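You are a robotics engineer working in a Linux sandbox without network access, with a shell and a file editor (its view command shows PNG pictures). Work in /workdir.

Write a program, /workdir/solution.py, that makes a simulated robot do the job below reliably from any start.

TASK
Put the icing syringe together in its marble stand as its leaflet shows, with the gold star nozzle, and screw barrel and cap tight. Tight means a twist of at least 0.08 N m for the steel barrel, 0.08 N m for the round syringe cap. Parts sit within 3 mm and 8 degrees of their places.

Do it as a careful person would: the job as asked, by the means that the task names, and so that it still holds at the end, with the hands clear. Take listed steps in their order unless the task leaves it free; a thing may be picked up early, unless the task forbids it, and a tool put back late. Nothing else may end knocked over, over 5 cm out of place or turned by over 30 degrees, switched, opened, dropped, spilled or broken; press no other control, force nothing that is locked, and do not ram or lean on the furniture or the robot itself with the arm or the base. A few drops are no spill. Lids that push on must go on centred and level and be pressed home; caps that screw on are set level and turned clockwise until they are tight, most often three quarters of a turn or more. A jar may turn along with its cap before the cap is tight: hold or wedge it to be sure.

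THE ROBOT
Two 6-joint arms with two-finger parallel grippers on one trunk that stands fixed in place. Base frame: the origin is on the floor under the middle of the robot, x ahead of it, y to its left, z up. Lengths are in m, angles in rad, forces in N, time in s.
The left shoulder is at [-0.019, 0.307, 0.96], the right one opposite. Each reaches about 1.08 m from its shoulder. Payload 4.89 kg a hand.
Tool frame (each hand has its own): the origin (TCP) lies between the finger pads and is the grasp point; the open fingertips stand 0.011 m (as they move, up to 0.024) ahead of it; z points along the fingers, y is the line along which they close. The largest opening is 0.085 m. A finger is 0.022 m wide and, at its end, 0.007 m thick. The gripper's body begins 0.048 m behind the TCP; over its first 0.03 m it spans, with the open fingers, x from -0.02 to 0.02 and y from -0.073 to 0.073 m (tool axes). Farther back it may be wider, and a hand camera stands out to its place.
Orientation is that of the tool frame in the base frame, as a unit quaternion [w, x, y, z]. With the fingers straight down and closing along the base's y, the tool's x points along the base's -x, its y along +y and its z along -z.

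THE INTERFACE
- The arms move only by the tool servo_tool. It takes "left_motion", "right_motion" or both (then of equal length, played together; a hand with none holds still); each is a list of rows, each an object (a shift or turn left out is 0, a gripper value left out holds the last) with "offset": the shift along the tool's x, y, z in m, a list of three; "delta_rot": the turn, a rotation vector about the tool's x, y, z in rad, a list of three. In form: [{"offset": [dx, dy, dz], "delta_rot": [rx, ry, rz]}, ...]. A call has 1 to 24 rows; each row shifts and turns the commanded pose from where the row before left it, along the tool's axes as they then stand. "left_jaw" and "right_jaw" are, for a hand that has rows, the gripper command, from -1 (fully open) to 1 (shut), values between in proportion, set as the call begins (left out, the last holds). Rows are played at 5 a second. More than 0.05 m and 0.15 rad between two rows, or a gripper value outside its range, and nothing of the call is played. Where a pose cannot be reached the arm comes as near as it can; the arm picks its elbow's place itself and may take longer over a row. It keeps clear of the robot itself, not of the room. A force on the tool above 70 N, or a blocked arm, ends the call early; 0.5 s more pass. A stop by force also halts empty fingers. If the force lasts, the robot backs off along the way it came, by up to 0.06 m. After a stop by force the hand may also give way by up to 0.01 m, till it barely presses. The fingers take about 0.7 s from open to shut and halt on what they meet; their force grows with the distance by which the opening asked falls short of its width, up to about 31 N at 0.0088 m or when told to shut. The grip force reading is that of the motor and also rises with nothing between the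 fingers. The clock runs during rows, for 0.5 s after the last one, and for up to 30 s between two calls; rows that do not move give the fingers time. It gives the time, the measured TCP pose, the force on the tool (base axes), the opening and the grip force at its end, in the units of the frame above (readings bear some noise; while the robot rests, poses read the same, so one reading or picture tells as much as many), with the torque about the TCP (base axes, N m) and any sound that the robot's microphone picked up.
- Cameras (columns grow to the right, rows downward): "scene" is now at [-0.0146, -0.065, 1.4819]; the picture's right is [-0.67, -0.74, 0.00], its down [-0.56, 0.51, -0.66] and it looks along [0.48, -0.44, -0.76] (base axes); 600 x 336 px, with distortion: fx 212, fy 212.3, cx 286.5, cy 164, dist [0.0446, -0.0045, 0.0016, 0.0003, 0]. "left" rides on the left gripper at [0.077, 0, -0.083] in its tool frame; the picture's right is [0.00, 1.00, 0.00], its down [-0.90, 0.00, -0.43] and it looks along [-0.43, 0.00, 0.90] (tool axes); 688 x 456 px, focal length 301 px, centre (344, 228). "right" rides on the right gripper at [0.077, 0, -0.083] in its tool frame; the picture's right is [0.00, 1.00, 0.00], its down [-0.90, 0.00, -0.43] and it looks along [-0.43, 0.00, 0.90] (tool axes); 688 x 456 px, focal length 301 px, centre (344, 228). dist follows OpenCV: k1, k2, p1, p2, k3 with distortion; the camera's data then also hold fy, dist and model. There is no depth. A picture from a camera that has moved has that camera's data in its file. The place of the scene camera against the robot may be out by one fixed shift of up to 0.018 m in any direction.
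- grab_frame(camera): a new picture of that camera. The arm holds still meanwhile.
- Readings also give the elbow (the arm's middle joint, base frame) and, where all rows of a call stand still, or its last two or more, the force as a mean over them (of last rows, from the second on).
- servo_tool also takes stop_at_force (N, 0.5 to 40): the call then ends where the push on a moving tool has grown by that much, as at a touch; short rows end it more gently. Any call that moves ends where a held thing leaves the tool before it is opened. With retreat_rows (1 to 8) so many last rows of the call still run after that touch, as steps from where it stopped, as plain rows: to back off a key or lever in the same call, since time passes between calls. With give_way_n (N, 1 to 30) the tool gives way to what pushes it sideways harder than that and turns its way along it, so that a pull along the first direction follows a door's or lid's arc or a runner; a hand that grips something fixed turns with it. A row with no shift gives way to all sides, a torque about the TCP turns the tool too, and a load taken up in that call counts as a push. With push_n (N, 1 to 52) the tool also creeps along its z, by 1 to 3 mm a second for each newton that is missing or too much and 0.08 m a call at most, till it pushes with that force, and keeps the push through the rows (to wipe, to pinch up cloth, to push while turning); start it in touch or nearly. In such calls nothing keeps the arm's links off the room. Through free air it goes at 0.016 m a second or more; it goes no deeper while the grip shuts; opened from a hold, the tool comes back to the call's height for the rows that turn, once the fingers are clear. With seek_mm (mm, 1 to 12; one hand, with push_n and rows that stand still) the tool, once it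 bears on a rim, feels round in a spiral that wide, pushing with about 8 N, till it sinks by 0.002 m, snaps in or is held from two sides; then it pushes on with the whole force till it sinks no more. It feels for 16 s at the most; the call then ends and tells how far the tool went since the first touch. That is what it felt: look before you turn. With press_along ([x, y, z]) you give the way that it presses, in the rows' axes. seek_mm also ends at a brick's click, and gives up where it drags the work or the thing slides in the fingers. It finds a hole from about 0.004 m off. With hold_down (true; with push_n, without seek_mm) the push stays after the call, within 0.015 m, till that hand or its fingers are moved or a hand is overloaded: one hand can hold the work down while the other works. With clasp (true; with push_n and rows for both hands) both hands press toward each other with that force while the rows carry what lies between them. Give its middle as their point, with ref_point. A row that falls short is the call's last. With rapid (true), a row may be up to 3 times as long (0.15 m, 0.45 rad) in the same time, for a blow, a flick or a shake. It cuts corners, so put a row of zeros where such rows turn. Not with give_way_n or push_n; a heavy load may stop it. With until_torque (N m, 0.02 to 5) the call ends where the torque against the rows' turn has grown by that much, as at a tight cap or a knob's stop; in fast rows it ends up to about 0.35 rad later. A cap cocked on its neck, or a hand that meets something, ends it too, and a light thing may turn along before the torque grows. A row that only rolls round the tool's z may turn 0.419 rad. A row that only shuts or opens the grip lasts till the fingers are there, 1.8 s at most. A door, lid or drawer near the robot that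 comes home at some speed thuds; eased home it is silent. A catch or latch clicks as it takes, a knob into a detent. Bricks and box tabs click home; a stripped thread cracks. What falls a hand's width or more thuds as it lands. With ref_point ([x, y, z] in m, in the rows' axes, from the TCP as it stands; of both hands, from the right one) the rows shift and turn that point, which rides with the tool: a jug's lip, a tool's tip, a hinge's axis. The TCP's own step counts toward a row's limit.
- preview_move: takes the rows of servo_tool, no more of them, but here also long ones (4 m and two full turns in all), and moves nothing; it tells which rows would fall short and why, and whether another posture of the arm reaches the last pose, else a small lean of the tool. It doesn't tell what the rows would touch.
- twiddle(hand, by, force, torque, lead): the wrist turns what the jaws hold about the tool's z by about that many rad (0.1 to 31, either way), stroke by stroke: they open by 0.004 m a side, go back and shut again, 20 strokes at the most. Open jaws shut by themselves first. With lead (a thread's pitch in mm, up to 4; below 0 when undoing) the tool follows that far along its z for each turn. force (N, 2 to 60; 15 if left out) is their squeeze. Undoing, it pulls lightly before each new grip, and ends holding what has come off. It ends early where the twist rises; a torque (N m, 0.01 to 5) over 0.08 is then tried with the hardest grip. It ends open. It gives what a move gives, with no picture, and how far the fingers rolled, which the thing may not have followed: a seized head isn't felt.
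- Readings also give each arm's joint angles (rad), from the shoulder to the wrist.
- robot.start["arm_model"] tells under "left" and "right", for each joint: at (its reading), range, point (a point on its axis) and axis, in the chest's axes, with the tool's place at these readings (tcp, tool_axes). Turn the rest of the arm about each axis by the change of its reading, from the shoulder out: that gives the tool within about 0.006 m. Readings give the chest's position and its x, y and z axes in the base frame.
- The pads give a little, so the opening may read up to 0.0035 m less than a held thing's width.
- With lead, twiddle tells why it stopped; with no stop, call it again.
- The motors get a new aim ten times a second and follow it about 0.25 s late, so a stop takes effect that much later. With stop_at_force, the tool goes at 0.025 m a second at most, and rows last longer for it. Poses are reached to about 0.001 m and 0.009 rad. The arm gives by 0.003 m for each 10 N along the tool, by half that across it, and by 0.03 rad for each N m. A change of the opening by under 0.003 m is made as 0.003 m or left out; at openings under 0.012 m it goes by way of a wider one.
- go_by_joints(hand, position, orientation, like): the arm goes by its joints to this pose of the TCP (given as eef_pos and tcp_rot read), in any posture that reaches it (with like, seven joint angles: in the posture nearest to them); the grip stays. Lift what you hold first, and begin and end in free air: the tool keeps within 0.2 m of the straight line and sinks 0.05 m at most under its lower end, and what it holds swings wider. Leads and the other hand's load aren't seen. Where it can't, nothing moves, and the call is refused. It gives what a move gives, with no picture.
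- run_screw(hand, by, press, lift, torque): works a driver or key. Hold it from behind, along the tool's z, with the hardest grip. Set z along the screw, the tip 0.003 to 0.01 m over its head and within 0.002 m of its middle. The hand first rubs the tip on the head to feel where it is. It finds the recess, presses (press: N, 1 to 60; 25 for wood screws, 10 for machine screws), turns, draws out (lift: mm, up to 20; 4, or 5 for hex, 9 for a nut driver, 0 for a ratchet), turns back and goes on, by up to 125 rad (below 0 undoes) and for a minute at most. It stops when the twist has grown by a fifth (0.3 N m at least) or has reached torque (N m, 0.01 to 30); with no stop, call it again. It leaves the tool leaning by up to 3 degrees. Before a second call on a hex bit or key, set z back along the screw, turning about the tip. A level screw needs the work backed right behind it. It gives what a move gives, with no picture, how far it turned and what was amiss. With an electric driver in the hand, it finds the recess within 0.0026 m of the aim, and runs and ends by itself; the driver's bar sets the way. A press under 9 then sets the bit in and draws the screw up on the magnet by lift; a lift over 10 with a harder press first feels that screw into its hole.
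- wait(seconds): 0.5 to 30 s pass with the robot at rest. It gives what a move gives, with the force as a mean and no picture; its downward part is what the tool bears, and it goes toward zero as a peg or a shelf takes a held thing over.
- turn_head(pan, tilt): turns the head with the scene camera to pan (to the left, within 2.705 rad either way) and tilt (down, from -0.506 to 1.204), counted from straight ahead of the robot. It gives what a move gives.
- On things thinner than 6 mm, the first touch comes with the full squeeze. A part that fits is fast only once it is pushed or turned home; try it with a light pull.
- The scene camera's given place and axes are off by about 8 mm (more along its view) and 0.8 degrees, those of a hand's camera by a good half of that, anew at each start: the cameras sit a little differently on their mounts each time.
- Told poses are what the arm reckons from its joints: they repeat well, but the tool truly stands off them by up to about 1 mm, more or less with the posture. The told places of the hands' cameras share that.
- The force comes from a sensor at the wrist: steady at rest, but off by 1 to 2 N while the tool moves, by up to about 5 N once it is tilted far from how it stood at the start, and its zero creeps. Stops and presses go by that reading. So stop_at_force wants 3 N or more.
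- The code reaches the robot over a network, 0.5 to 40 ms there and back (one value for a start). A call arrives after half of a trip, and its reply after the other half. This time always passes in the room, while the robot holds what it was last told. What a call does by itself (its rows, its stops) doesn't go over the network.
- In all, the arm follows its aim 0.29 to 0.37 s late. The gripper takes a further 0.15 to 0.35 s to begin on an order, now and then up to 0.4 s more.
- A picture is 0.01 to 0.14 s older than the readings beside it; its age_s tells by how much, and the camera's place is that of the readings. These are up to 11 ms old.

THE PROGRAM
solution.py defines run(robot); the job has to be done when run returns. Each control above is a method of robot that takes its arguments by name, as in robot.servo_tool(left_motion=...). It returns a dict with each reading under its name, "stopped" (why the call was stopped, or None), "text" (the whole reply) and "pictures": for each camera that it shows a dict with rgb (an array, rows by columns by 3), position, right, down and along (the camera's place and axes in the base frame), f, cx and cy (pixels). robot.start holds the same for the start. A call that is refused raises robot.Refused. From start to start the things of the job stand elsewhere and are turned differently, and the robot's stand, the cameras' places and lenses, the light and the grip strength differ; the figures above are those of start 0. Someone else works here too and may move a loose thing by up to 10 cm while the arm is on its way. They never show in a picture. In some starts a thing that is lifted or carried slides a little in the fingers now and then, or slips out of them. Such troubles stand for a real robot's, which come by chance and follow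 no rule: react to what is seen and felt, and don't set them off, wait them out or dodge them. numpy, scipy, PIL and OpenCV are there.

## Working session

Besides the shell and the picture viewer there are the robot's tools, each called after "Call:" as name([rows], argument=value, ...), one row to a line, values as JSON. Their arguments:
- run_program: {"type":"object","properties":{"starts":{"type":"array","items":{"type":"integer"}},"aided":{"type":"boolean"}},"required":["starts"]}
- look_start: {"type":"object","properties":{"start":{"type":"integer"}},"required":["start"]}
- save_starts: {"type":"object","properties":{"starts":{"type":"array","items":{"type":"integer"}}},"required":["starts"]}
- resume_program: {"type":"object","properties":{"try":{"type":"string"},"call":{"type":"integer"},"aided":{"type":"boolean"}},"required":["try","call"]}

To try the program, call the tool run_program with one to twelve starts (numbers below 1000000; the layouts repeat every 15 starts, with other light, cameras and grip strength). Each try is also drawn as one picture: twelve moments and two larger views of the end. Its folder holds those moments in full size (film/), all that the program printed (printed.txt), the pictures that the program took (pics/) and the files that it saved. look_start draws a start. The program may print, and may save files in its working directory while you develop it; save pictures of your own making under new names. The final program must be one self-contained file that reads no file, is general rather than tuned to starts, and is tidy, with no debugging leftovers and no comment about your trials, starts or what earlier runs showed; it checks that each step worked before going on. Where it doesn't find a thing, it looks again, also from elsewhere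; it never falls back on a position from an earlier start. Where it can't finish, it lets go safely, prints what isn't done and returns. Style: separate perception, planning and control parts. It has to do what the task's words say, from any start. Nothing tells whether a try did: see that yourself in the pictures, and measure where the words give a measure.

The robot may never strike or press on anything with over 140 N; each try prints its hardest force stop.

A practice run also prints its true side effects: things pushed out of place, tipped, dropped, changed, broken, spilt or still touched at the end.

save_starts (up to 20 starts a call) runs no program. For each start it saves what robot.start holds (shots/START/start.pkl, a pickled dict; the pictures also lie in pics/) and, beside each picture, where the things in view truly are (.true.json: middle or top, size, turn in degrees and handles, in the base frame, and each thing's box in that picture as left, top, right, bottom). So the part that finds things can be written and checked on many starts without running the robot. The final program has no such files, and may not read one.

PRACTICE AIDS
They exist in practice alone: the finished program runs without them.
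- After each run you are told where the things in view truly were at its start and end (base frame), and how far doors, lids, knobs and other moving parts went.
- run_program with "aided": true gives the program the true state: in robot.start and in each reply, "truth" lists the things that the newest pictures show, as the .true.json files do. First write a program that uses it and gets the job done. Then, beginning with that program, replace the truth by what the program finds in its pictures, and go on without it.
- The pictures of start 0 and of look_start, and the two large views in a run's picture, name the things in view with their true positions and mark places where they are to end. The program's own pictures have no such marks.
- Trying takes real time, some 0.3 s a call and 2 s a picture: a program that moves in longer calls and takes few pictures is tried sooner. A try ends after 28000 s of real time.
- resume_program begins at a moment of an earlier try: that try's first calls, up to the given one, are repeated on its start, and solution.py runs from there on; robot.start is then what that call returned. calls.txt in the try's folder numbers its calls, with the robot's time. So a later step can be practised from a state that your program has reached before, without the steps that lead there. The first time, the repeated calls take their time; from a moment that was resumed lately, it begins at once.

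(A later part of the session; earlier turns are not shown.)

```bash
cd /workdir; cat src/20_camera.py src/25_fit.py
```

```text
# ======================================================================================
# PERCEPTION: pictures, the hand camera's true mount, the parts and the clutter
# ======================================================================================

MOUNT_SPREAD = np.array([0.004, 0.004, 0.008, 0.008, 0.008, 0.008])


def ramp(value, zero, one):
    return np.clip((value - zero) / (one - zero), 0, 1)


def sample(image, pixels):
    """The image's values at pixels given as a table of any two dimensions."""
    return cv2.remap(image, np.float32(pixels), None, cv2.INTER_LINEAR, borderMode=cv2.BORDER_REPLICATE)


@dataclass
class Camera:
    """What is learnt about a hand camera: its mount's error and how the table looks to it."""
    error: np.ndarray = field(default_factory=lambda: np.zeros(6))
    table_colour: np.ndarray = None


def nudge(change):
    return frame(change[:3], turn(change[3:]))


class View:
    """One picture of a hand camera, with the hand's state when it was taken."""

    def __init__(self, picture, camera, tool, gap):
        self.picture, self.rgb, self.camera, self.tool, self.gap = picture, picture["rgb"], camera, tool, gap
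        axes = np.column_stack([unit(picture[name]) for name in ("right", "down", "along")])
        self.told = frame(picture["position"], axes)
        self.focal = picture["f"]
        self.centre = np.array([picture["cx"], picture["cy"]]) - 0.5
        self.lens = np.array([[self.focal, 0, self.centre[0]], [0, self.focal, self.centre[1]], [0, 0, 1]])
        self.shades = np.log(cv2.GaussianBlur(np.float32(self.rgb), (0, 0), 0.7) + 8)
        self.chroma = self.shades[..., [0, 2]] - self.shades[..., [1]]

    @property
    def pose(self):
        return self.told @ nudge(self.camera.error)

    @cached_property
    def materials(self):
        """How much each pixel looks like table, pink, gold and grey, judged against the table."""
        red, blue = np.moveaxis(self.chroma - self.camera.table_colour, -1, 0)
        red = red + 0.1 * ramp(np.exp(self.shades[..., 0]), 240, 258)  # what overexposure cuts off
        magenta, cool = red + 0.6 * blue, blue - 0.6 * red
        plain = ramp(cool, -0.28, -0.16)
        return np.float32(np.stack([
            ramp(np.abs(magenta), 0.085, 0.045) * plain * ramp(cool, 0.3, 0.2),
            ramp(magenta, 0.24, 0.42) * ramp(blue, -0.02, 0.1) * ramp(red, 1.2, 0.95),
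            ramp(blue + 0.3 * np.minimum(red, 0.4), -0.15, -0.36),
            ramp(magenta, 0.04, 0.09) * ramp(magenta, 0.36, 0.26) * plain], -1))

    @cached_property
    def clear(self):
        """One where the hand is out of the way, and zero on the picture's border."""
        mask = np.float32(~self.hand_mask(2))
        mask[:2] = mask[-2:] = mask[:, :2] = mask[:, -2:] = 0
        return mask

    def pixels(self, local):
        return self.centre + self.focal * local[..., :2] / np.maximum(local[..., 2:], 1e-3)

    def project(self, points):
        pose = self.pose
        return self.pixels((points - pose[:3, 3]) @ pose[:3, :3])

    def rays(self, pixels):
        return np.concatenate([(pixels - self.centre) / self.focal, np.ones_like(pixels[..., :1])], -1)

    def flatten(self, image, grid, height):
        """The image as cast on the level plane at this height, on the cells of the grid."""
        pose = self.pose
        plane = np.column_stack([[0, grid.step, 0], [grid.step, 0, 0], [*grid.corner, height] - pose[:3, 3]])
        warp = self.lens @ pose[:3, :3].T @ plane
        cells = np.arange(grid.size)
        ahead = warp[2, 0] * cells + warp[2, 1] * cells[:, None] + warp[2, 2] > 0.02
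        flat = cv2.warpPerspective(image, warp, (grid.size,) * 2, flags=cv2.INTER_LINEAR | cv2.WARP_INVERSE_MAP)
        flat[~ahead] = 0
        return flat

    def cover(self, faces, margin=0):
        """Mask of the pixels that the faces hide."""
        mask = np.zeros(self.rgb.shape[:2], np.uint8)
        for corners in np.clip(self.project(np.reshape(faces, (-1, 4, 3))), -4000, 4000):
            cv2.fillConvexPoly(mask, np.round(corners).astype(np.int32), 1)
        return cv2.dilate(mask, np.ones((2 * margin + 1,) * 2, np.uint8)) > 0

    def hand_mask(self, margin):
        boxes = gripper_boxes(self.gap)[:-3]
        boxes[..., 2] = np.maximum(boxes[..., 2], -0.085)
        return self.cover(carry(self.tool, box_faces(boxes)), margin)


def reading_offset(views):
    """The steady level shift between the tool's readings and the places told for its camera."""
    tools = np.array([view.tool for view in views])
    gaps = np.array([view.told[:3, 3] for view in views]) - tools[:, :3, 3]
    terms = np.concatenate([tools[:, :3, :3], np.tile(np.eye(3, 2), (len(views), 1, 1))], 2)
    return np.append(np.linalg.lstsq(terms.reshape(-1, 5), gaps.ravel(), rcond=None)[0][3:], 0)


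def match_features(views):
    """Pairs of rays, each with the numbers of its two views, that show the same spot."""
    rays, descriptors = [], []
    for view in views:
        keys, found = cv2.SIFT_create(1500, contrastThreshold=0.015).detectAndCompute(
            cv2.cvtColor(view.rgb, cv2.COLOR_RGB2GRAY), np.uint8(~view.hand_mask(10)))
        rays.append(view.rays(np.array([key.pt for key in keys]) - 0.25))
        descriptors.append(np.sqrt(found / found.sum(1, keepdims=True)))
    numbers, pairs = [], []
    for i, j in itertools.combinations(range(len(views)), 2):
        if difference(views[i].told, views[j].told)[0] < 0.04:
            continue
        distance = 1 - descriptors[i] @ descriptors[j].T
        nearest, two = distance.argmin(1), np.partition(distance, 1, 1)
        good = (two[:, 0] < 0.64 * two[:, 1]) & (distance.argmin(0)[nearest] == np.arange(len(nearest)))
        numbers += [(i, j)] * good.sum()
        pairs.append(np.stack([rays[i][good], rays[j][nearest[good]]], 1))
    return np.array(numbers), np.concatenate(pairs)


class Features:
    """Spots that were recognised in two views each."""

    def __init__(self, views):
        self.views = views
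        self.numbers, self.pairs = match_features(views)

    def lines(self, error):
        poses = (np.array([view.told for view in self.views]) @ nudge(error))[self.numbers]
        return poses[..., :3, 3], np.einsum("nkij,nkj->nki", poses[..., :3, :3], self.pairs)

    def misses(self, error):
        """By how many pixels the two rays to each spot pass each other."""
        origins, rays = self.lines(error)
        normals = np.cross(unit(origins[:, 1] - origins[:, 0])[:, None], rays)
        return self.views[0].focal * np.sum(normals[:, 0] * rays[:, 1], 1) / np.linalg.norm(normals, axis=(1, 2))

    def mount_error(self):
        """The error of the camera's mount with which the rays meet best."""
        best = np.zeros(6)
        for gate in (12, 3, 1.5):
            near = np.abs(self.misses(best)) < gate
            best = least_squares(lambda error: np.append(self.misses(error)[near], error / MOUNT_SPREAD),
                                 best, loss="cauchy", f_scale=gate / 4, x_scale=MOUNT_SPREAD).x
        return best

    def points(self):
        error = self.views[0].camera.error
        origins, rays = self.lines(error)
        rays = unit(rays)
        normal = np.cross(rays[:, 0], rays[:, 1])
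        sine = np.maximum(np.linalg.norm(normal, axis=1), 1e-6)
        depth = np.sum(np.cross(origins[:, 1] - origins[:, 0], rays[:, 1]) * normal, 1) / sine ** 2
        sound = (np.abs(self.misses(error)) < 1.5) & (sine > 0.15) & (depth > 0.05)
        return (origins[:, 0] + depth[:, None] * rays[:, 0])[sound]


@dataclass
class Grid:
    """Square cells over the work area."""
    corner: np.ndarray
    step: float
    size: int

    @classmethod
    def around(cls, centre, width, step):
        return cls(np.asarray(centre[:2]) - width / 2, step, round(width / step))

    @cached_property
    def points(self):
        return self.corner + self.step * np.moveaxis(np.indices((self.size,) * 2), 0, -1)

    def cells(self, points):
        return np.clip(np.round((points[..., :2] - self.corner) / self.step).astype(int), 0, self.size - 1)

    def at(self, values, points):
        cells = self.cells(points)
        return values[cells[..., 0], cells[..., 1]]


def learn_table_colour(views, centre):
    """The commonest pale colour round this point of the table is the table's own."""
    grid = Grid.around(centre, 0.5, 0.01)
    colours = np.concatenate([view.flatten(view.chroma, grid, TABLE_Z)[
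        view.flatten(view.clear, grid, TABLE_Z) > 0.99] for view in views])
    colours = colours[np.all(np.abs(colours - [0, -0.15]) < [0.25, 0.3], 1)]
    colours = colours[::len(colours) // 2000 + 1]
    counts = np.sum(np.linalg.norm(colours[:, None] - colours, axis=-1) < 0.04, 1)
    common = colours[counts > 0.5 * counts.max()]
    colour = common[np.argmin(common @ [1, 0.6])]
    for _ in range(5):
        colour = np.median(colours[np.linalg.norm(colours - colour, axis=1) < 0.06], 0)
    views[0].camera.table_colour = colour


RESTING = np.array([0.02, 0.02, 1e-5, 1e-4, 1e-4, 0.5])
LOOSE = np.array([0.01, 0.01, 0.01, 0.2, 0.2, 0.2])
SEATED = np.array([0.002, 0.002, 0.003, 1e-4, 1e-4, 0.05])
ACROSS_SIGHT = np.array([0.005, 0.005, 1e-5, 1e-4, 1e-4, 1e-4])
IN_HAND = np.array([0.004, 0.001, 0.004, 0.003, 0.01, 0.003])


@dataclass(eq=False)
class Sighting:
    """A part at a pose. spread tells how far a fit may shift and turn it along the given axes."""
    part: Part
    pose: np.ndarray
    spread: np.ndarray = field(default_factory=lambda: RESTING)
    axes: np.ndarray = field(default_factory=lambda: np.eye(3))
    score: float = 0.0

    @property
    def middle(self):
        return self.part.middle(self.pose)

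    @property
    def tilt(self):
        return np.arccos(np.clip(self.pose[2, 2], -1, 1))

    def share_inside(self, other):
        """How much of the part lies well inside the other's hull."""
        points = carry(invert(other.pose) @ self.pose, self.part.centres)
        depths = -np.max(points @ other.part.hull[:, :3].T + other.part.hull[:, 3], 1)
        return np.average(depths > 0.003, weights=self.part.areas)

    def is_possible(self, others):
        """Not in the table, nor in another part, unless it has dropped into the stand's socket."""
        over_socket = any(other.part is STAND and np.linalg.norm((self.middle - other.middle)[:2]) < 0.02
                          for other in others) and self.middle[2] > TABLE_Z + STAND.length
        return carry(self.pose, self.part.centres)[:, 2].min() > TABLE_Z - 0.004 and (over_socket or not any(
            max(self.share_inside(other), other.share_inside(self)) > 0.1 for other in others))

    def faces_toward(self, view):
        """The faces that are turned to the camera, in the camera's frame, and which they are."""
        local = invert(view.pose) @ self.pose
        front = np.sum((invert(local)[:3, 3] - self.part.centres) * self.part.normals, 1) > 0
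        return carry(local, self.part.faces[front]), front


def first_hits(rays, faces):
    """For each ray, the multiple of it at which it first meets one of the faces."""
    if not len(faces):
        return np.full(len(rays), np.inf)
    walls = np.cross(faces, np.roll(faces, -1, 1))
    inside = (np.float32(rays) @ np.float32(walls.transpose(1, 2, 0)) <= 0).all(0)
    ray, face = np.nonzero(inside)
    normals = face_normals(faces)
    hits = np.full(len(rays), np.inf)
    np.minimum.at(hits, ray, np.sum(normals * faces[:, 0], 1)[face] / np.sum(rays[ray] * normals[face], 1))
    return hits


def unhidden(points, view, sighting, others):
    """Which of the sighting's points, given in the camera's frame, the picture can show."""
    seen = (points[:, 2] > 0.03) & (sample(view.clear, view.pixels(points)[None])[0] > 0.99)
    eye = view.pose[:3, 3]
    sight = unit(sighting.middle - eye)
    for other in [sighting] + [other for other in others if other.part is not sighting.part]:
        room = other.part.radius + other.part.length / 2 + sighting.part.radius + sighting.part.length / 2
        if np.linalg.norm(np.cross(other.middle - eye, sight)) < room:
            seen[seen] = first_hits(points[seen], other.faces_toward(view)[0]) > 0.994
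    return seen


def find_edges(sighting, view, reach, others):
    """Looks up to reach pixels to both sides of the part's edges for their match in the picture.

    Returns points on the edges in the camera's frame, the edges' normals in the picture, how far
    along those the matches lie, how clear they are and which edges belong to the outline.
    """
    part = sighting.part
    faces, front = sighting.faces_toward(view)
    facing = front[part.sides]
    chosen = np.flatnonzero((facing[:, 0] != facing[:, 1]) | (part.creases & facing[:, 0]))
    ends = carry(invert(view.pose) @ sighting.pose, part.edges[chosen])
    seen = unhidden(ends.mean(1), view, sighting, others)
    if not seen.any():
        return None
    chosen, ends = chosen[seen], ends[seen]
    points, stretch = ends.mean(1), np.diff(view.pixels(ends), axis=1)[:, 0]
    pixels, along = view.pixels(points), unit(stretch)
    normals = along[:, ::-1] * [1, -1]
    ahead, behind = (np.isfinite(first_hits(view.rays(pixels + way * normals), faces)) for way in (0.7, -0.7))
    normals[ahead & ~behind] *= -1
    outline = ahead != behind

    steps = np.arange(-reach - 2, reach + 2.1, 0.5)
    line = pixels[:, None] + steps[:, None] * normals[:, None]
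    shades = sum(sample(view.shades, line + way * along[:, None]) for way in (-1.5, 0, 1.5)) / 3
    slope = shades[:, 5:-3] - shades[:, 3:-5]
    grey = slope.mean(-1, keepdims=True)
    strength = np.sqrt(grey[..., 0] ** 2 + 2 * np.sum((slope - grey) ** 2, -1))
    material = part.materials[part.sides[chosen, np.argmax(facing[chosen], 1)]]
    likeness = sample(view.materials, line)[np.arange(len(line)), :, material]
    border = np.where(outline[:, None], 0.1 + likeness[:, :-8] * (1 - likeness[:, 8:]), 1)
    peaks = np.zeros_like(strength, bool)
    peaks[:, 1:-1] = (strength[:, 1:-1] >= strength[:, :-2]) & (strength[:, 1:-1] > strength[:, 2:])
    merit = peaks * np.sqrt(strength) * border * np.exp(-0.5 * (steps[4:-4] / reach) ** 2)
    merit *= sample(view.clear, line[:, 4:-4]) > 0.99
    rows, best = np.arange(len(line)), np.clip(merit.argmax(1), 1, merit.shape[1] - 2)
    before, peak, after = (strength[rows, best + way] for way in (-1, 0, 1))
    offsets = steps[4:-4][best] + np.clip(0.25 * (after - before) / (2 * peak - before - after + 1e-9), -0.3, 0.3)
    clarity = ramp(peak, 0.012, 0.05) * (merit[rows, best] > 0)
    lengths = np.minimum(np.linalg.norm(stretch, axis=1), 16)
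    lengths *= outline | (part.breadths[chosen] * view.focal / points[:, 2] > 3)  # finer ones blur together
    return points, normals, offsets, clarity, lengths, outline


def refine(sightings, views, reaches=(10, 5, 3, 2), others=(), mount=False, rigid=False):
    """Moves the parts, and with mount the camera too, till their edges lie on the pictures'.

    With rigid, all the parts move as the first one does.
    """
    leaders = [0 if rigid else number for number in range(len(sightings))]
    spread = np.concatenate([sighting.spread for sighting in sightings]
                            + [MOUNT_SPREAD / 2 if mount else np.full(6, 1e-9)])
    moved = np.zeros(len(spread))
    for reach in reaches:
        pivots = [frame(sighting.middle, sighting.axes) for sighting in sightings]
        slopes, misses, weights = [np.zeros((0, len(spread)))], [[]], [[]]
        for (number, sighting), view in itertools.product(zip(leaders, sightings), views):
            edges = find_edges(sighting, view, reach, [*others, *sightings])
            if edges is None:
                continue
            points, normals, offsets, clarity, lengths, outline = edges
            pull = np.column_stack([normals, -np.sum(normals * points[:, :2], 1) / points[:, 2]])
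            pull *= view.focal / points[:, 2:]
            pivot = invert(view.pose) @ pivots[number]
            axes, lever = pivot[:3, :3], points - pivot[:3, 3]
            slope = np.zeros((len(points), len(spread)))
            slope[:, 6 * number:6 * number + 6] = np.hstack([pull @ axes, np.cross(lever, pull) @ axes])
            slope[:, -6:] = -np.hstack([pull, np.cross(points, pull)])
            slopes.append(slope * spread)
            misses.append(offsets)
            weights.append(clarity * lengths / 8 * np.where(outline, 1, 0.7 if reach <= 3 else 0.1))
        slopes, misses, weights = map(np.concatenate, (slopes, misses, weights))
        change = np.zeros(len(spread))
        for tolerance in reach * np.array([1, 0.5, 0.3, 0.3]):
            weighted = slopes.T * weights / (1 + ((misses - slopes @ change) / tolerance) ** 2)
            change = np.linalg.solve(weighted @ slopes + np.eye(len(spread)), weighted @ misses - moved)
        moved += change
        *changes, mount_change = (change * spread).reshape(-1, 6)
        for number, sighting in zip(leaders, sightings):
            sighting.pose = pivots[number] @ nudge(changes[number]) @ invert(pivots[number]) @ sighting.pose
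        views[0].camera.error = views[0].camera.error + mount_change


def agreement(sighting, views, others=()):
    """From 0 to 1: how well the pictures bear out the part's edges and colours. None if unseen."""
    part, sums = sighting.part, np.zeros((6, 2))
    for view in views:
        edges = find_edges(sighting, view, 3, others)
        if edges is None:
            continue
        _, _, offsets, clarity, lengths, outline = edges
        matched = clarity * ramp(np.abs(offsets), 1.8, 0.8)
        sums[0] += [matched @ (lengths * outline), lengths @ outline]
        sums[1] += [matched @ lengths, lengths.sum()]
        faces, front = sighting.faces_toward(view)
        points = faces.mean(1)
        areas = -np.sum(face_normals(faces) * points, 1) * part.areas[front] / points[:, 2] ** 3
        areas *= unhidden(points, view, sighting, others)
        materials = part.materials[front]
        likeness = sample(view.materials, view.pixels(points)[None])[0, np.arange(len(points)), materials]
        np.add.at(sums, 2 + materials, np.column_stack([likeness * areas, areas]))
    if sums[1, 1] < 60:
        return None
    shares = sums[:, 0] / np.maximum(sums[:, 1], 1e-9)
    return shares[:2].mean() * np.sqrt(shares[2:][sums[2:, 1] > 0].min(initial=1))


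def likeliest(sightings):
    return max(filter(None, sightings), key=lambda sighting: sighting.score, default=None)


def locate(sighting, views, shifts, others=()):
    """The best of the fits that start from the sighting, shifted along its axes in each way."""
    fits = [replace(sighting, pose=shifted(sighting.pose, sighting.axes @ shift)) for shift in shifts]
    for fit in fits:
        refine([fit], views, (6, 4, 3, 2), others)
        fit.score = agreement(fit, views, others) or 0.0
    return max(fits, key=lambda fit: fit.score - 8 * np.linalg.norm(fit.middle - sighting.middle))


class Volume:
    """The pictures' materials, fused on level layers over the table."""
    LAYER = 0.008
    LEVELS = TABLE_Z + LAYER * np.arange(26)

    def __init__(self, views, grid):
        self.views, self.grid = views, grid
        masked = [view.materials * view.clear[..., None] for view in views]
        shares, counts = [], []
        for height in self.LEVELS:
            count = sum(view.flatten(view.clear, grid, height) for view in views)
            total = sum(view.flatten(image, grid, height) for view, image in zip(views, masked))
            shares.append(np.moveaxis(total, -1, 0) / (count + 0.2))
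            counts.append(count)
        self.shares, self.counts = np.array(shares), np.array(counts)

    def candidates(self, part, tilt, support, floor):
        """The poses in which the part, resting at this tilt, would best explain the colours over the floor."""
        random = np.random.default_rng(0)
        groups = [np.flatnonzero(part.materials == material) for material in np.unique(part.materials)]
        faces = np.concatenate([random.choice(group, 40, p=part.areas[group] / part.areas[group].sum())
                                for group in groups])
        period = 2 * np.pi if tilt % 180 else part.spin_period
        yaws = np.arange(0, period + 0.01, np.radians(10))
        margin, size = 20, self.grid.size
        scores = np.zeros((len(yaws), size - 2 * margin, size - 2 * margin), np.float32)
        sharp = self.shares ** 3 * (self.LEVELS[:, None, None, None] >= floor)
        for score, yaw in zip(scores, yaws):
            pose = part.resting(tilt, np.zeros(2), yaw, support - TABLE_Z)
            centres, normals = carry(pose, part.centres[faces]), part.normals[faces] @ pose[:3, :3].T
            outer = (np.sum(part.normals[faces, :2] * part.centres[faces, :2], 1) > -1e-4) & (np.abs(normals[:, 2]) < 0.8)
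            for points, materials, weight in (
                    (centres - 0.002 * normals, part.materials[faces], 1 / len(faces)),
                    ((centres + 0.012 * unit(normals * [1, 1, 0]))[outer], part.materials[faces][outer], -1 / outer.sum())):
                cells = np.round(points / [self.grid.step, self.grid.step, self.LAYER]).astype(int)
                for (i, j, layer), material in zip(cells + [margin, margin, 0], materials):
                    score += weight * sharp[min(layer, len(sharp) - 1), material, i:i + len(score), j:j + len(score)]
        best, found = scores.max(0), []
        peaks = np.argwhere((best == ndimage.maximum_filter(best, 7)) & (best > 0.5 * best.max()) & (best > 0.12))
        for i, j in sorted(peaks, key=lambda cell: -best[tuple(cell)])[:4]:
            found.append(part.resting(tilt, self.grid.points[i + margin, j + margin],
                                      yaws[scores[:, i, j].argmax()], support))
        return found
```

```bash
cd /workdir; cat src/28_scene.py src/40_planning.py
```

```text
def table_area(volume):
    """The cells where bare table was seen, and those within the table's outline."""
    bare = ndimage.binary_opening(volume.shares[0, TABLE] * volume.counts[0] > 0.7, iterations=2)
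    labels, count = ndimage.label(bare)
    sizes = np.bincount(labels.ravel())[1:]
    bare = np.isin(labels, 1 + np.flatnonzero(sizes > 0.1 * sizes.max(initial=0)))
    outline = np.zeros(bare.shape, np.uint8)
    if count:
        cv2.fillConvexPoly(outline, cv2.convexHull(cv2.findNonZero(np.uint8(bare))), 1)
    return bare, outline > 0


def work_centre(picture, tool, gap, spot):
    """The middle of the bare table round the pink parts, if that spot is table and they show."""
    view, grid = View(picture, Camera(), tool, gap), Grid.around([0.7, 0], 2.0, 0.005)
    learn_table_colour([view], spot)
    flat = view.flatten(view.materials * view.clear[..., None], grid, TABLE_Z + 0.015)
    labels, count = ndimage.label(ndimage.binary_opening(ndimage.binary_fill_holes(flat[..., PINK] > 0.5), iterations=2))
    places = []
    for label in range(1, count + 1):
        blob = labels == label
        ring = ndimage.binary_dilation(blob, iterations=6) & ~ndimage.binary_dilation(blob, iterations=3)
        if 0.0012 < blob.sum() * grid.step ** 2 < 0.007 and flat[ring, TABLE].mean() > 0.45:
            places.append(grid.points[blob].mean(0))
    if not places:
        return None
    near = np.linalg.norm(grid.points - np.median(places, 0), axis=-1) < 0.3
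    return grid.points[near & (flat[..., TABLE] > 0.5)].mean(0)


def is_propped(sighting, grid, occupied):
    """Whether the part touches anything but the table."""
    points = carry(sighting.pose, sighting.part.centres)
    heights = grid.at(ndimage.maximum_filter(occupied, 3), points)
    return np.any((heights > TABLE_Z + 0.003) & (points[:, 2] < heights + 0.004))


def detect(part, volume, others, occupied, fallen=False):
    """The sighting of the part that the pictures bear out best, or None.

    occupied tells up to which height each cell is known to be taken by other things.
    A part that may have fallen is looked for on top of things and leaning against them instead.
    """
    def fit(pose, spread):
        sighting = Sighting(part, pose, spread)
        refine([sighting], volume.views, others=others)
        if sighting.is_possible(others) and (not fallen or is_propped(sighting, volume.grid, occupied)):
            sighting.score = (agreement(sighting, volume.views, others) or 0.0) - 0.06 * (spread is LOOSE)
        return sighting

    ways = [(tilt, 0.0, RESTING) for tilt in part.rests]
    if fallen:
        ways = [(tilt, height, LOOSE) for tilt in part.rests for height in (0.018, 0.035, 0.05, 0.064)]
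        ways += [(tilt, height, LOOSE) for tilt in (25, 48, 70, 112, 133, 155) for height in (0.0, 0.04)]
    near = np.linalg.norm(volume.grid.points - volume.grid.points.mean((0, 1)), axis=-1) < 0.5
    floor = np.where(table_area(volume)[1] & near, occupied, np.inf)
    found = [fit(pose, spread) for tilt, height, spread in ways
             for pose in volume.candidates(part, tilt, TABLE_Z + height, floor)]
    for rough in sorted(found, key=lambda sighting: -sighting.score)[:3]:  # Colours tell the heading only roughly.
        period, pivot = 2 * np.pi if np.sin(rough.tilt) > 0.2 else part.spin_period, frame(rough.middle)
        if rough.score > 0.7 * likeliest(found).score:
            found += [fit(pivot @ frame(rotation=yawed(yaw)) @ invert(pivot) @ rough.pose, rough.spread)
                      for yaw in np.arange(0, period, np.radians(20))]
    return likeliest(found)


def leaflet_heights(grid, points):
    """How high the leaning sheet on which most of the points lie stands over each cell."""
    nothing = np.zeros((grid.size,) * 2)
    if len(points) < 60:
        return nothing
    first, second, third = points[np.random.default_rng(0).integers(len(points), size=(3, 400))]
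    normals = unit(np.cross(second - first, third - first))
    fits = np.abs(normals @ points.T - np.sum(normals * first, 1)[:, None]) < 0.003
    fits &= np.abs(np.abs(normals[:, 2:]) - 0.55) < 0.2
    sheet = points[fits[fits.sum(1).argmax()]]
    if len(sheet) < 60:
        return nothing
    *slope, level = np.linalg.lstsq(np.column_stack([sheet[:, :2], np.ones(len(sheet))]), sheet[:, 2], rcond=None)[0]
    across, heights = unit([slope[1], -slope[0]]), grid.points @ slope + level - TABLE_Z + 0.015
    left, right = np.percentile(sheet[:, :2] @ across, [3, 97]) + [-0.04, 0.04]
    under = (grid.points @ across > left) & (grid.points @ across < right) & (heights > 0.003) & (heights < 0.3)
    return np.where(under, heights, nothing)


def clutter_heights(volume, sightings, points):
    """How high other things than the parts may stand in each cell.

    A place is taken as filled unless some picture shows the table through it. Pictures can't
    bound large things in that way, so those are cut down to the triangulated points on them.
    """
    grid, votes = volume.grid, []
    for view in volume.views:
        faces = [carry(view.pose, sighting.faces_toward(view)[0]) for sighting in sightings]
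        usable = view.clear * ~view.cover([face for group in faces for face in group], 3)
        votes.append(np.stack([view.materials[..., TABLE] * usable, usable], -1))
    heights, filled = np.zeros((grid.size,) * 2), True
    for height in np.arange(0.006, 0.3, 0.008):
        table, total = np.moveaxis(sum(view.flatten(vote, grid, TABLE_Z + height)
                                       for view, vote in zip(volume.views, votes)), -1, 0)
        filled = filled & (table < 0.7) & (total > (1.5 if height < 0.1 else -1))
        heights[filled] = height + 0.004
    for sighting in sightings:
        body, footprint = carry(sighting.pose, sighting.part.centres), np.zeros(heights.shape, np.uint8)
        cv2.fillConvexPoly(footprint, cv2.convexHull(np.int32(grid.cells(body)[:, ::-1])), 1)
        heights[footprint > 0] = np.minimum(heights[footprint > 0], max(body[:, 2].min() - TABLE_Z - 0.003, 0))
    heights = ndimage.grey_closing(ndimage.grey_opening(heights, 3), 3)
    bound = 0.1 * ndimage.binary_erosion(table_area(volume)[1], iterations=3)
    points = points[(points[:, 2] > TABLE_Z + 0.01) & (points[:, 2] < TABLE_Z + 0.3)]
    neighbours = np.sum(np.linalg.norm(points[:, None] - points, axis=-1) < 0.03, 1)
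    for point in points[(neighbours > 3) & (points[:, 2] > TABLE_Z + 0.05)]:
        distance = np.linalg.norm(grid.points - point[:2], axis=-1)
        bound = np.maximum(bound, point[2] - TABLE_Z + 0.03 - 1.3 * distance)
    heights, leaflet = np.minimum(heights, bound), leaflet_heights(grid, points[neighbours > 3])
    return TABLE_Z + np.where(leaflet > np.where(heights > 0, 0, 0.03), leaflet, heights)


def rim_gleam(pose, end, view):
    """How much the far rim of this end (0 or 1) of the lying barrel outshines both its sides.

    A chamfer there faces upward and catches the light, while a flat rim mirrors the table.
    Gives None if the rim is not in sight.
    """
    centre, outward = pose[:3, 3] + end * BARREL.length * pose[:3, 2], (2 * end - 1) * pose[:3, 2]
    sight = unit(view.pose[:3, 3] - centre)
    far = unit(outward * (sight @ outward) - sight)
    angles = np.linspace(-0.7, 0.7, 15)[:, None, None]
    spokes = np.cos(angles) * far + np.sin(angles) * np.cross(outward, far)
    pixels = view.project(centre + np.arange(0.012, 0.027, 0.00025)[:, None] * spokes)
    if sight @ outward < 0.3 or sample(view.clear, pixels).min() < 0.99:
        return None
    shades = sample(view.shades, pixels).mean(-1)
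    inner, outer = np.minimum.accumulate(shades, 1), np.minimum.accumulate(shades[:, ::-1], 1)[:, ::-1]
    return np.mean(np.max(shades - np.maximum(inner, outer), 1))


# ======================================================================================
# PLANNING: free space, paths, viewpoints and grasps
# ======================================================================================

APPROACH = 0.07
LEANS = np.radians(np.arange(-180, 180, 15))


def backed(tools, distance):
    return shifted(tools, -distance * tools[..., :3, 2])


@lru_cache
def hand_points(gap):
    """Points on the hand, with the room that each needs beside it and under it."""
    rows = []
    for number, (low, high) in enumerate(gripper_boxes(gap)):
        pad = number in PAD_BOXES
        counts = np.ceil((high - low) / (0.0115 if pad else 0.02)).astype(int)
        lattice = np.indices(counts + 1).reshape(3, -1).T
        lattice = lattice[np.any((lattice == 0) | (lattice == counts), 1)]
        room = (0.001, 0.0015) if pad else (0.005, 0.006)
        rows.append(np.column_stack([low + (high - low) * lattice / counts, np.tile(room, (len(lattice), 1))]))
    return np.concatenate(rows)


def load_points(part, in_hand):
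    points = carry(in_hand, part.faces[::3, 0])
    return np.column_stack([points, np.full((len(points), 2), 0.003)])


class Terrain:
    """What stands on the table, as a height for each cell."""
    LAYER = 0.004

    def __init__(self, grid, clutter, sightings):
        self.grid = Grid(grid.corner, grid.step / 2, grid.size * 2)
        self.heights = np.float32(grid.at(clutter, self.grid.points))
        for sighting in sightings:
            faces = carry(sighting.pose, sighting.part.faces)
            drawn = np.zeros_like(self.heights)
            for face in faces[np.argsort(faces[..., 2].max(1))]:
                cv2.fillConvexPoly(drawn, np.int32(self.grid.cells(face)[:, ::-1]), face[:, 2].max())
            self.heights = np.maximum(self.heights, drawn)
        levels = np.arange(TABLE_Z + self.LAYER, self.heights.max() + 2 * self.LAYER, self.LAYER)
        self.distances = self.grid.step * np.minimum(
            [cv2.distanceTransform(np.uint8(self.heights < level), cv2.DIST_L2, 5) - 0.5 for level in levels], 100)

    def room(self, points, beside, under):
        """How much nearer things could be to each point, sideways; negative where they touch."""
        i, j = np.moveaxis(self.grid.cells(points), -1, 0)
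        lowest = points[..., 2] - under
        layers = np.clip(((lowest - TABLE_Z) / self.LAYER).astype(int), 0, len(self.distances) - 1)
        return np.where(lowest < self.heights[i, j], -1, self.distances[layers, i, j] - beside)

    def clearance(self, kinematics, tools, points):
        """The least room round the arm and the given points of the hand, at each tool frame."""
        joints, allowed, links = kinematics.solve(tools)
        chain = np.concatenate([links, backed(tools, 0.18)[:, None, :3, 3]], 1)
        arm = np.concatenate([chain[:, :-1] + share * np.diff(chain, axis=1) for share in (0.25, 0.5, 0.75, 1)], 1)
        allowed &= np.linalg.norm((chain[:, 1:] - kinematics.base)[..., :2], axis=-1).min(1) > 0.24
        least = np.where(allowed, self.room(arm, 0.06, 0.085).min(1), -1)
        free = least >= 0
        least[free] = np.minimum(least[free], self.room(carry(tools[free], points[:, :3]), *points[:, 3:].T).min(1))
        return least


def routes(kinematics, terrain, start, goal, points, air, is_wanted=None):
    """Free ways between two tool frames, as lists of corners; the lowest ways come first."""
    def is_free(corners, drop, room):
        path = kinematics.path(corners)
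        smooth = np.abs(np.diff(kinematics.solve(path)[0], axis=0)).max() < 0.35
        return smooth and terrain.clearance(kinematics, path[1:], points + [0, 0, 0, 0, drop]).min() >= room

    def raised(tool, level, inward):
        return shifted(tool, max(level - tool[2, 3], 0) * UP + inward * unit((kinematics.base - tool[:3, 3]) * [1, 1, 0]))

    def upright(tool):
        return frame(tool[:3, 3], tool_rotation(tool_angles(tool[:3, :3])[0]))

    for caution in (1, 0.4):
        for rise, inward, level_hand in itertools.product(
                (0, 0.015, 0.03, 0.05, 0.075, 0.1, 0.13, 0.17, 0.22, 0.28), (0, 0.06, 0.13, -0.08), (False, True)):
            first, last = (raised(tool, min(start[2, 3], goal[2, 3]) + rise, inward) for tool in (start, goal))
            middle = [first, upright(first), upright(last), last] if level_hand else [first, last]
            whole = [start, *middle, goal]
            if is_wanted and not is_wanted(whole):
                continue
            if is_free(middle, caution * air, caution * 0.015) and is_free(whole, 0, 0):
                yield whole[1:]


def awkwardness(kinematics, tools):
    """A cost for leaning hands, a stretched arm and a wrist near its limits."""
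    joints = kinematics.solve(tools)[0]
    lean = np.arccos(np.clip(-tools[..., 2, 2], -1, 1))
    return (0.5 * lean + 0.5 * lean ** 2 + 2 * np.abs(tools[..., 2, 1]) + ramp(joints[..., 2], 0.65, 0.3)
            + ramp(np.abs(joints[..., 4] - np.pi / 2), 0.8, 1.2) + 0.03 * (joints[..., 5] - joints[..., 0]) ** 2)


def viewpoints(kinematics, terrain, mount, gap, target, directions, distances):
    """Free tool frames from which the camera sees the target well, the handiest first."""
    directions = unit(np.reshape(directions, (-1, 3)))
    rolls = np.radians(np.arange(0, 360, 20))
    direction, distance, roll = (axis.ravel() for axis in np.meshgrid(np.arange(len(directions)), distances, rolls))
    along = -directions[direction]
    aimed = facing(along) @ yawed(roll) @ turn([-0.15, 0, 0])
    tools = frame(target - distance[:, None] * along, aimed) @ invert(mount)
    sight = target - np.linspace(0.05, 0.15, 11)[:, None] * along[:, None]
    room = terrain.clearance(kinematics, tools, hand_points(gap) + [0, 0, 0, 0, 0.02])
    good = (room > 0.015) & (terrain.room(sight, 0.012, 0).min(1) > 0)
    cost = awkwardness(kinematics, tools) + 10 * distance + 0.1 * direction
    return tools[good][np.argsort(cost[good])]


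@lru_cache
def grasp_frames(part, grip):
    """Tool frames in the part's frame by lean and spin, and at which leans the part fits into the hand."""
    spins = grip.spin + np.arange(0, 2 * np.pi - 0.01, part.spin_period or np.radians(15))
    rolls = grip.endwise * np.copysign(np.pi / 2, LEANS)
    frames = frame(grip.height * UP, tool_rotation(spins, rolls[:, None], LEANS[:, None]))
    frames = frames @ frame([grip.aside, 0, grip.depth - tip_reach(grip.width)])
    points = carry(invert(frames[:, 0]), part.faces[:, 0])[..., None, :]
    boxes = gripper_boxes(grip.width)
    margins = np.where(np.isin(np.arange(len(boxes)), FINGER_BOXES), -0.002, 0.003)[:, None]
    inside = np.all((points > boxes[:, 0] - margins) & (points < boxes[:, 1] + margins), -1)
    repeated = grip.endwise & (np.abs(LEANS + 0.1) > spins[1] - spins[0])  # Endwise, a lean is only a spin.
    return frames, ~inside.any((-1, -2)) & ~repeated


def grip_options(arms, terrain, part, grip, pose, fall, rise):
    """Costs by arm, lean and spin, and the tool's frames, for one grip on the part at a pose."""
    frames, fits = grasp_frames(part, grip)
    tools, shut, opened = pose @ frames, hand_points(grip.width), hand_points(grip.opening)
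    tips = carry(tools, np.concatenate([points[points[:, 2] > 0.01, :3] for points in (shut, opened)]))
    lift = np.maximum(terrain.grid.at(terrain.heights, tips) + 0.002 - tips[..., 2], 0).max(-1)
    possible = fits[:, None] & (tools[..., 2, 2] < 0.01) & (lift <= fall + 0.0004)
    tools = shifted(tools, lift[..., None] * UP)
    costs = np.full((len(arms), *possible.shape), np.inf)
    for cost, arm in zip(costs, arms):
        room = np.where(possible, np.inf, -1)
        for moved, points in ((tools, opened), (backed(tools, APPROACH), opened),
                              (shifted(tools, rise * UP), shut), (backed(tools, APPROACH / 2), opened)):
            free = room > 0.001
            room[free] = np.minimum(room[free], terrain.clearance(arm.kinematics, moved[free], points))
        free = room > 0.001
        cost[free] = awkwardness(arm.kinematics, tools[free]) + 1.5 * ramp(room[free], 0.02, 0) ** 2 + 30 * lift[free]
    return costs + 0.3 * part.grips.index(grip), tools


def grasp_options(arms, terrain, part, pose, fall=0.0, rise=0.03):
    """Costs by arm, grip, lean and spin, and the tool's frames, for taking or leaving the part at a pose.

    The part may be held up to fall above the pose, and must be free to go straight up by rise.
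    """
    if not part.spin_period:
        pose = pose @ frame(rotation=yawed(-np.arctan2(pose[2, 0], pose[2, 1] + 1e-3)))
    costs, tools = zip(*(grip_options(arms, terrain, part, grip, pose, fall, rise) for grip in part.grips))
    return np.stack(costs, 1), np.array(tools)


@dataclass
class Transfer:
    """One carry: the arm and its grip, the tool's frames at both ends, and where the part is left.

    There it is either in its seat (final), at rest on the table, or left to topple.
    """
    arm: object
    grip: Grip
    take: np.ndarray
    leave: np.ndarray
    target: np.ndarray
    final: bool = False
    topples: bool = False


def open_table(terrain, bare):
    """For each cell, the distance to the nearest thing or to the table's edge."""
    return np.minimum(terrain.distances[1], terrain.grid.step * ndimage.distance_transform_edt(bare))


def spare_poses(terrain, bare, part, around):
    """Ways to leave the part on free table for a change of grip: its pose then, and once it is at rest."""
    grid, room, spots = terrain.grid, open_table(terrain, bare), []
    merit = np.minimum(room, 0.09) - 0.15 * np.linalg.norm(grid.points - around[:2], axis=-1)
    for _ in range(3):
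        spots.append(grid.points[np.unravel_index(merit.argmax(), merit.shape)])
        merit[np.linalg.norm(grid.points - spots[-1], axis=-1) < 0.1] = -1
    steady = [tilt for tilt in part.rests if part is not NOZZLE or tilt > 0]
    for spot, tilt in itertools.product(spots, {*steady, *part.topples}):
        for yaw in np.arange(0, 2 * np.pi, np.pi / 4) if tilt % 180 else [0.0]:
            pose = part.resting(tilt, spot, yaw)
            if tilt in part.topples:  # A hexagon held by its flats comes down on a corner.
                pose = pose @ frame(rotation=yawed(part.spin_period / 3))
                pose[2, 3] += TABLE_Z - carry(pose, part.faces[:, 0])[:, 2].min()
            if grid.at(room, carry(pose, part.centres)).min() > 0.02:
                yield pose, part.resting(part.topples[tilt], spot, yaw) if tilt in part.topples else pose


def transfers(arms, terrain, bare, part, source, seat, rise):
    """First carries that bring the part nearer to its seat, the best first.

    If no one grip suits both ends, the part is laid down on the way, up to three times.
    """
    def ranked(ends, **kind):
        totals = np.array([take_costs[..., None] + costs[..., None, :] + value for _, costs, _, value, _ in ends])
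        for choice in zip(*np.unravel_index(np.argsort(totals, None)[:60:3], totals.shape)):
            if np.isfinite(totals[choice]):
                end, arm, grip, lean, first, last = choice
                pose, _, tools, _, topples = ends[end]
                yield Transfer(arms[arm], part.grips[grip], take_tools[grip, lean, first], tools[grip, lean, last],
                               pose, topples=topples, **kind)

    take_costs, take_tools = grasp_options(arms, terrain, part, source)
    if np.isinf(take_costs).all():
        return
    seat_costs, seat_tools = grasp_options(arms, terrain, part, seat, part.fall, rise)
    yield from ranked([(seat, seat_costs, seat_tools, 0.0, False)], final=True)
    stops, onward = [], seat_costs.min(-1)
    for pose, rest in spare_poses(terrain, bare, part, (part.middle(seat) + arms[0].kinematics.base * 0.4) / 1.4):
        costs, tools = grasp_options(arms, terrain, part, pose)
        stops.append((pose, costs, tools, costs if rest is pose else grasp_options(arms, terrain, part, rest)[0],
                      rest is not pose))
    for _ in range(3 if stops else 0):
        ends = [(pose, costs, tools, np.min(retake.min(-1) + onward), topples)
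                for pose, costs, tools, retake, topples in stops]
        yield from ranked(ends)
        onward = np.min([costs.min(-1) + value for _, costs, _, value, _ in ends], 0)


def shoves(arm, terrain, around, bare, sighting):
    """Pushes with the shut fingers after which a hemmed-in part can be gripped, the best first.

    Each is given by the tool's frames at its start and end. Unlike terrain, around includes the part.
    """
    part, pose, found = sighting.part, sighting.pose, []
    grasp_cost = lambda shift: grasp_options([arm], terrain, part, shifted(pose, shift))[0].min()
    core, lengths = carry(pose @ frame(part.length / 2 * UP), 0.75 * (part.centres[::3] - part.length / 2 * UP)), np.arange(0.02, 0.121, 0.02)
    inland = ndimage.binary_erosion(ndimage.binary_fill_holes(bare | (terrain.heights > TABLE_Z)), iterations=6)
    hand, present = hand_points(0.0), min(grasp_cost(0.0), 10.0)
    for swerve in np.radians(np.arange(0, 360, 15)):
        angle = np.arctan2(pose[1, 2], pose[0, 2]) + swerve
        way = heading(angle)
        moved = core + np.arange(0.005, lengths[-1] + 0.001, 0.005)[:, None, None] * way
        free = np.logical_and.accumulate((terrain.room(moved, 0, -0.004).min(1) > -1)
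                                         & terrain.grid.at(inland, moved).all(1))[3::4]
        cost, length = min(((grasp_cost(length * way) + 5 * length, length) for length in lengths[free]),
                           default=(np.inf, 0))
        if cost > present - 0.3:
            continue
        cost += 2 * np.abs(np.sin(swerve)) * np.sin(sighting.tilt)  # It rolls or swings round if pushed across.
        for drop, aside, yaw, pitch in itertools.product(
                (0.7, 0.2), (0, 0.006, -0.006), angle + np.arange(4) * np.pi / 2, (0, 0.35, -0.35, 0.7)):
            tips = [*sighting.middle[:2], core[:, 2].max() - drop * np.ptp(core[:, 2])] + aside * np.cross(UP, way)
            starts = backed(frame(tips - np.arange(0.02, 0.1, 0.003)[:, None] * way, tool_rotation(yaw, 0, pitch)),
                            tip_reach(0.0))
            for start in starts[around.clearance(arm.kinematics, starts, hand) > 0.001][:1]:
                path = shifted(np.array([start] * 8), np.linspace(0, length + 0.004, 8)[:, None] * way)
                if terrain.clearance(arm.kinematics, np.concatenate([path, backed(path, APPROACH)]), hand).min() > 0:
                    found.append((cost + awkwardness(arm.kinematics, start) - drop + 50 * abs(aside), start, path[-1]))
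    return [shove[1:] for shove in sorted(found, key=lambda shove: shove[0])]
```

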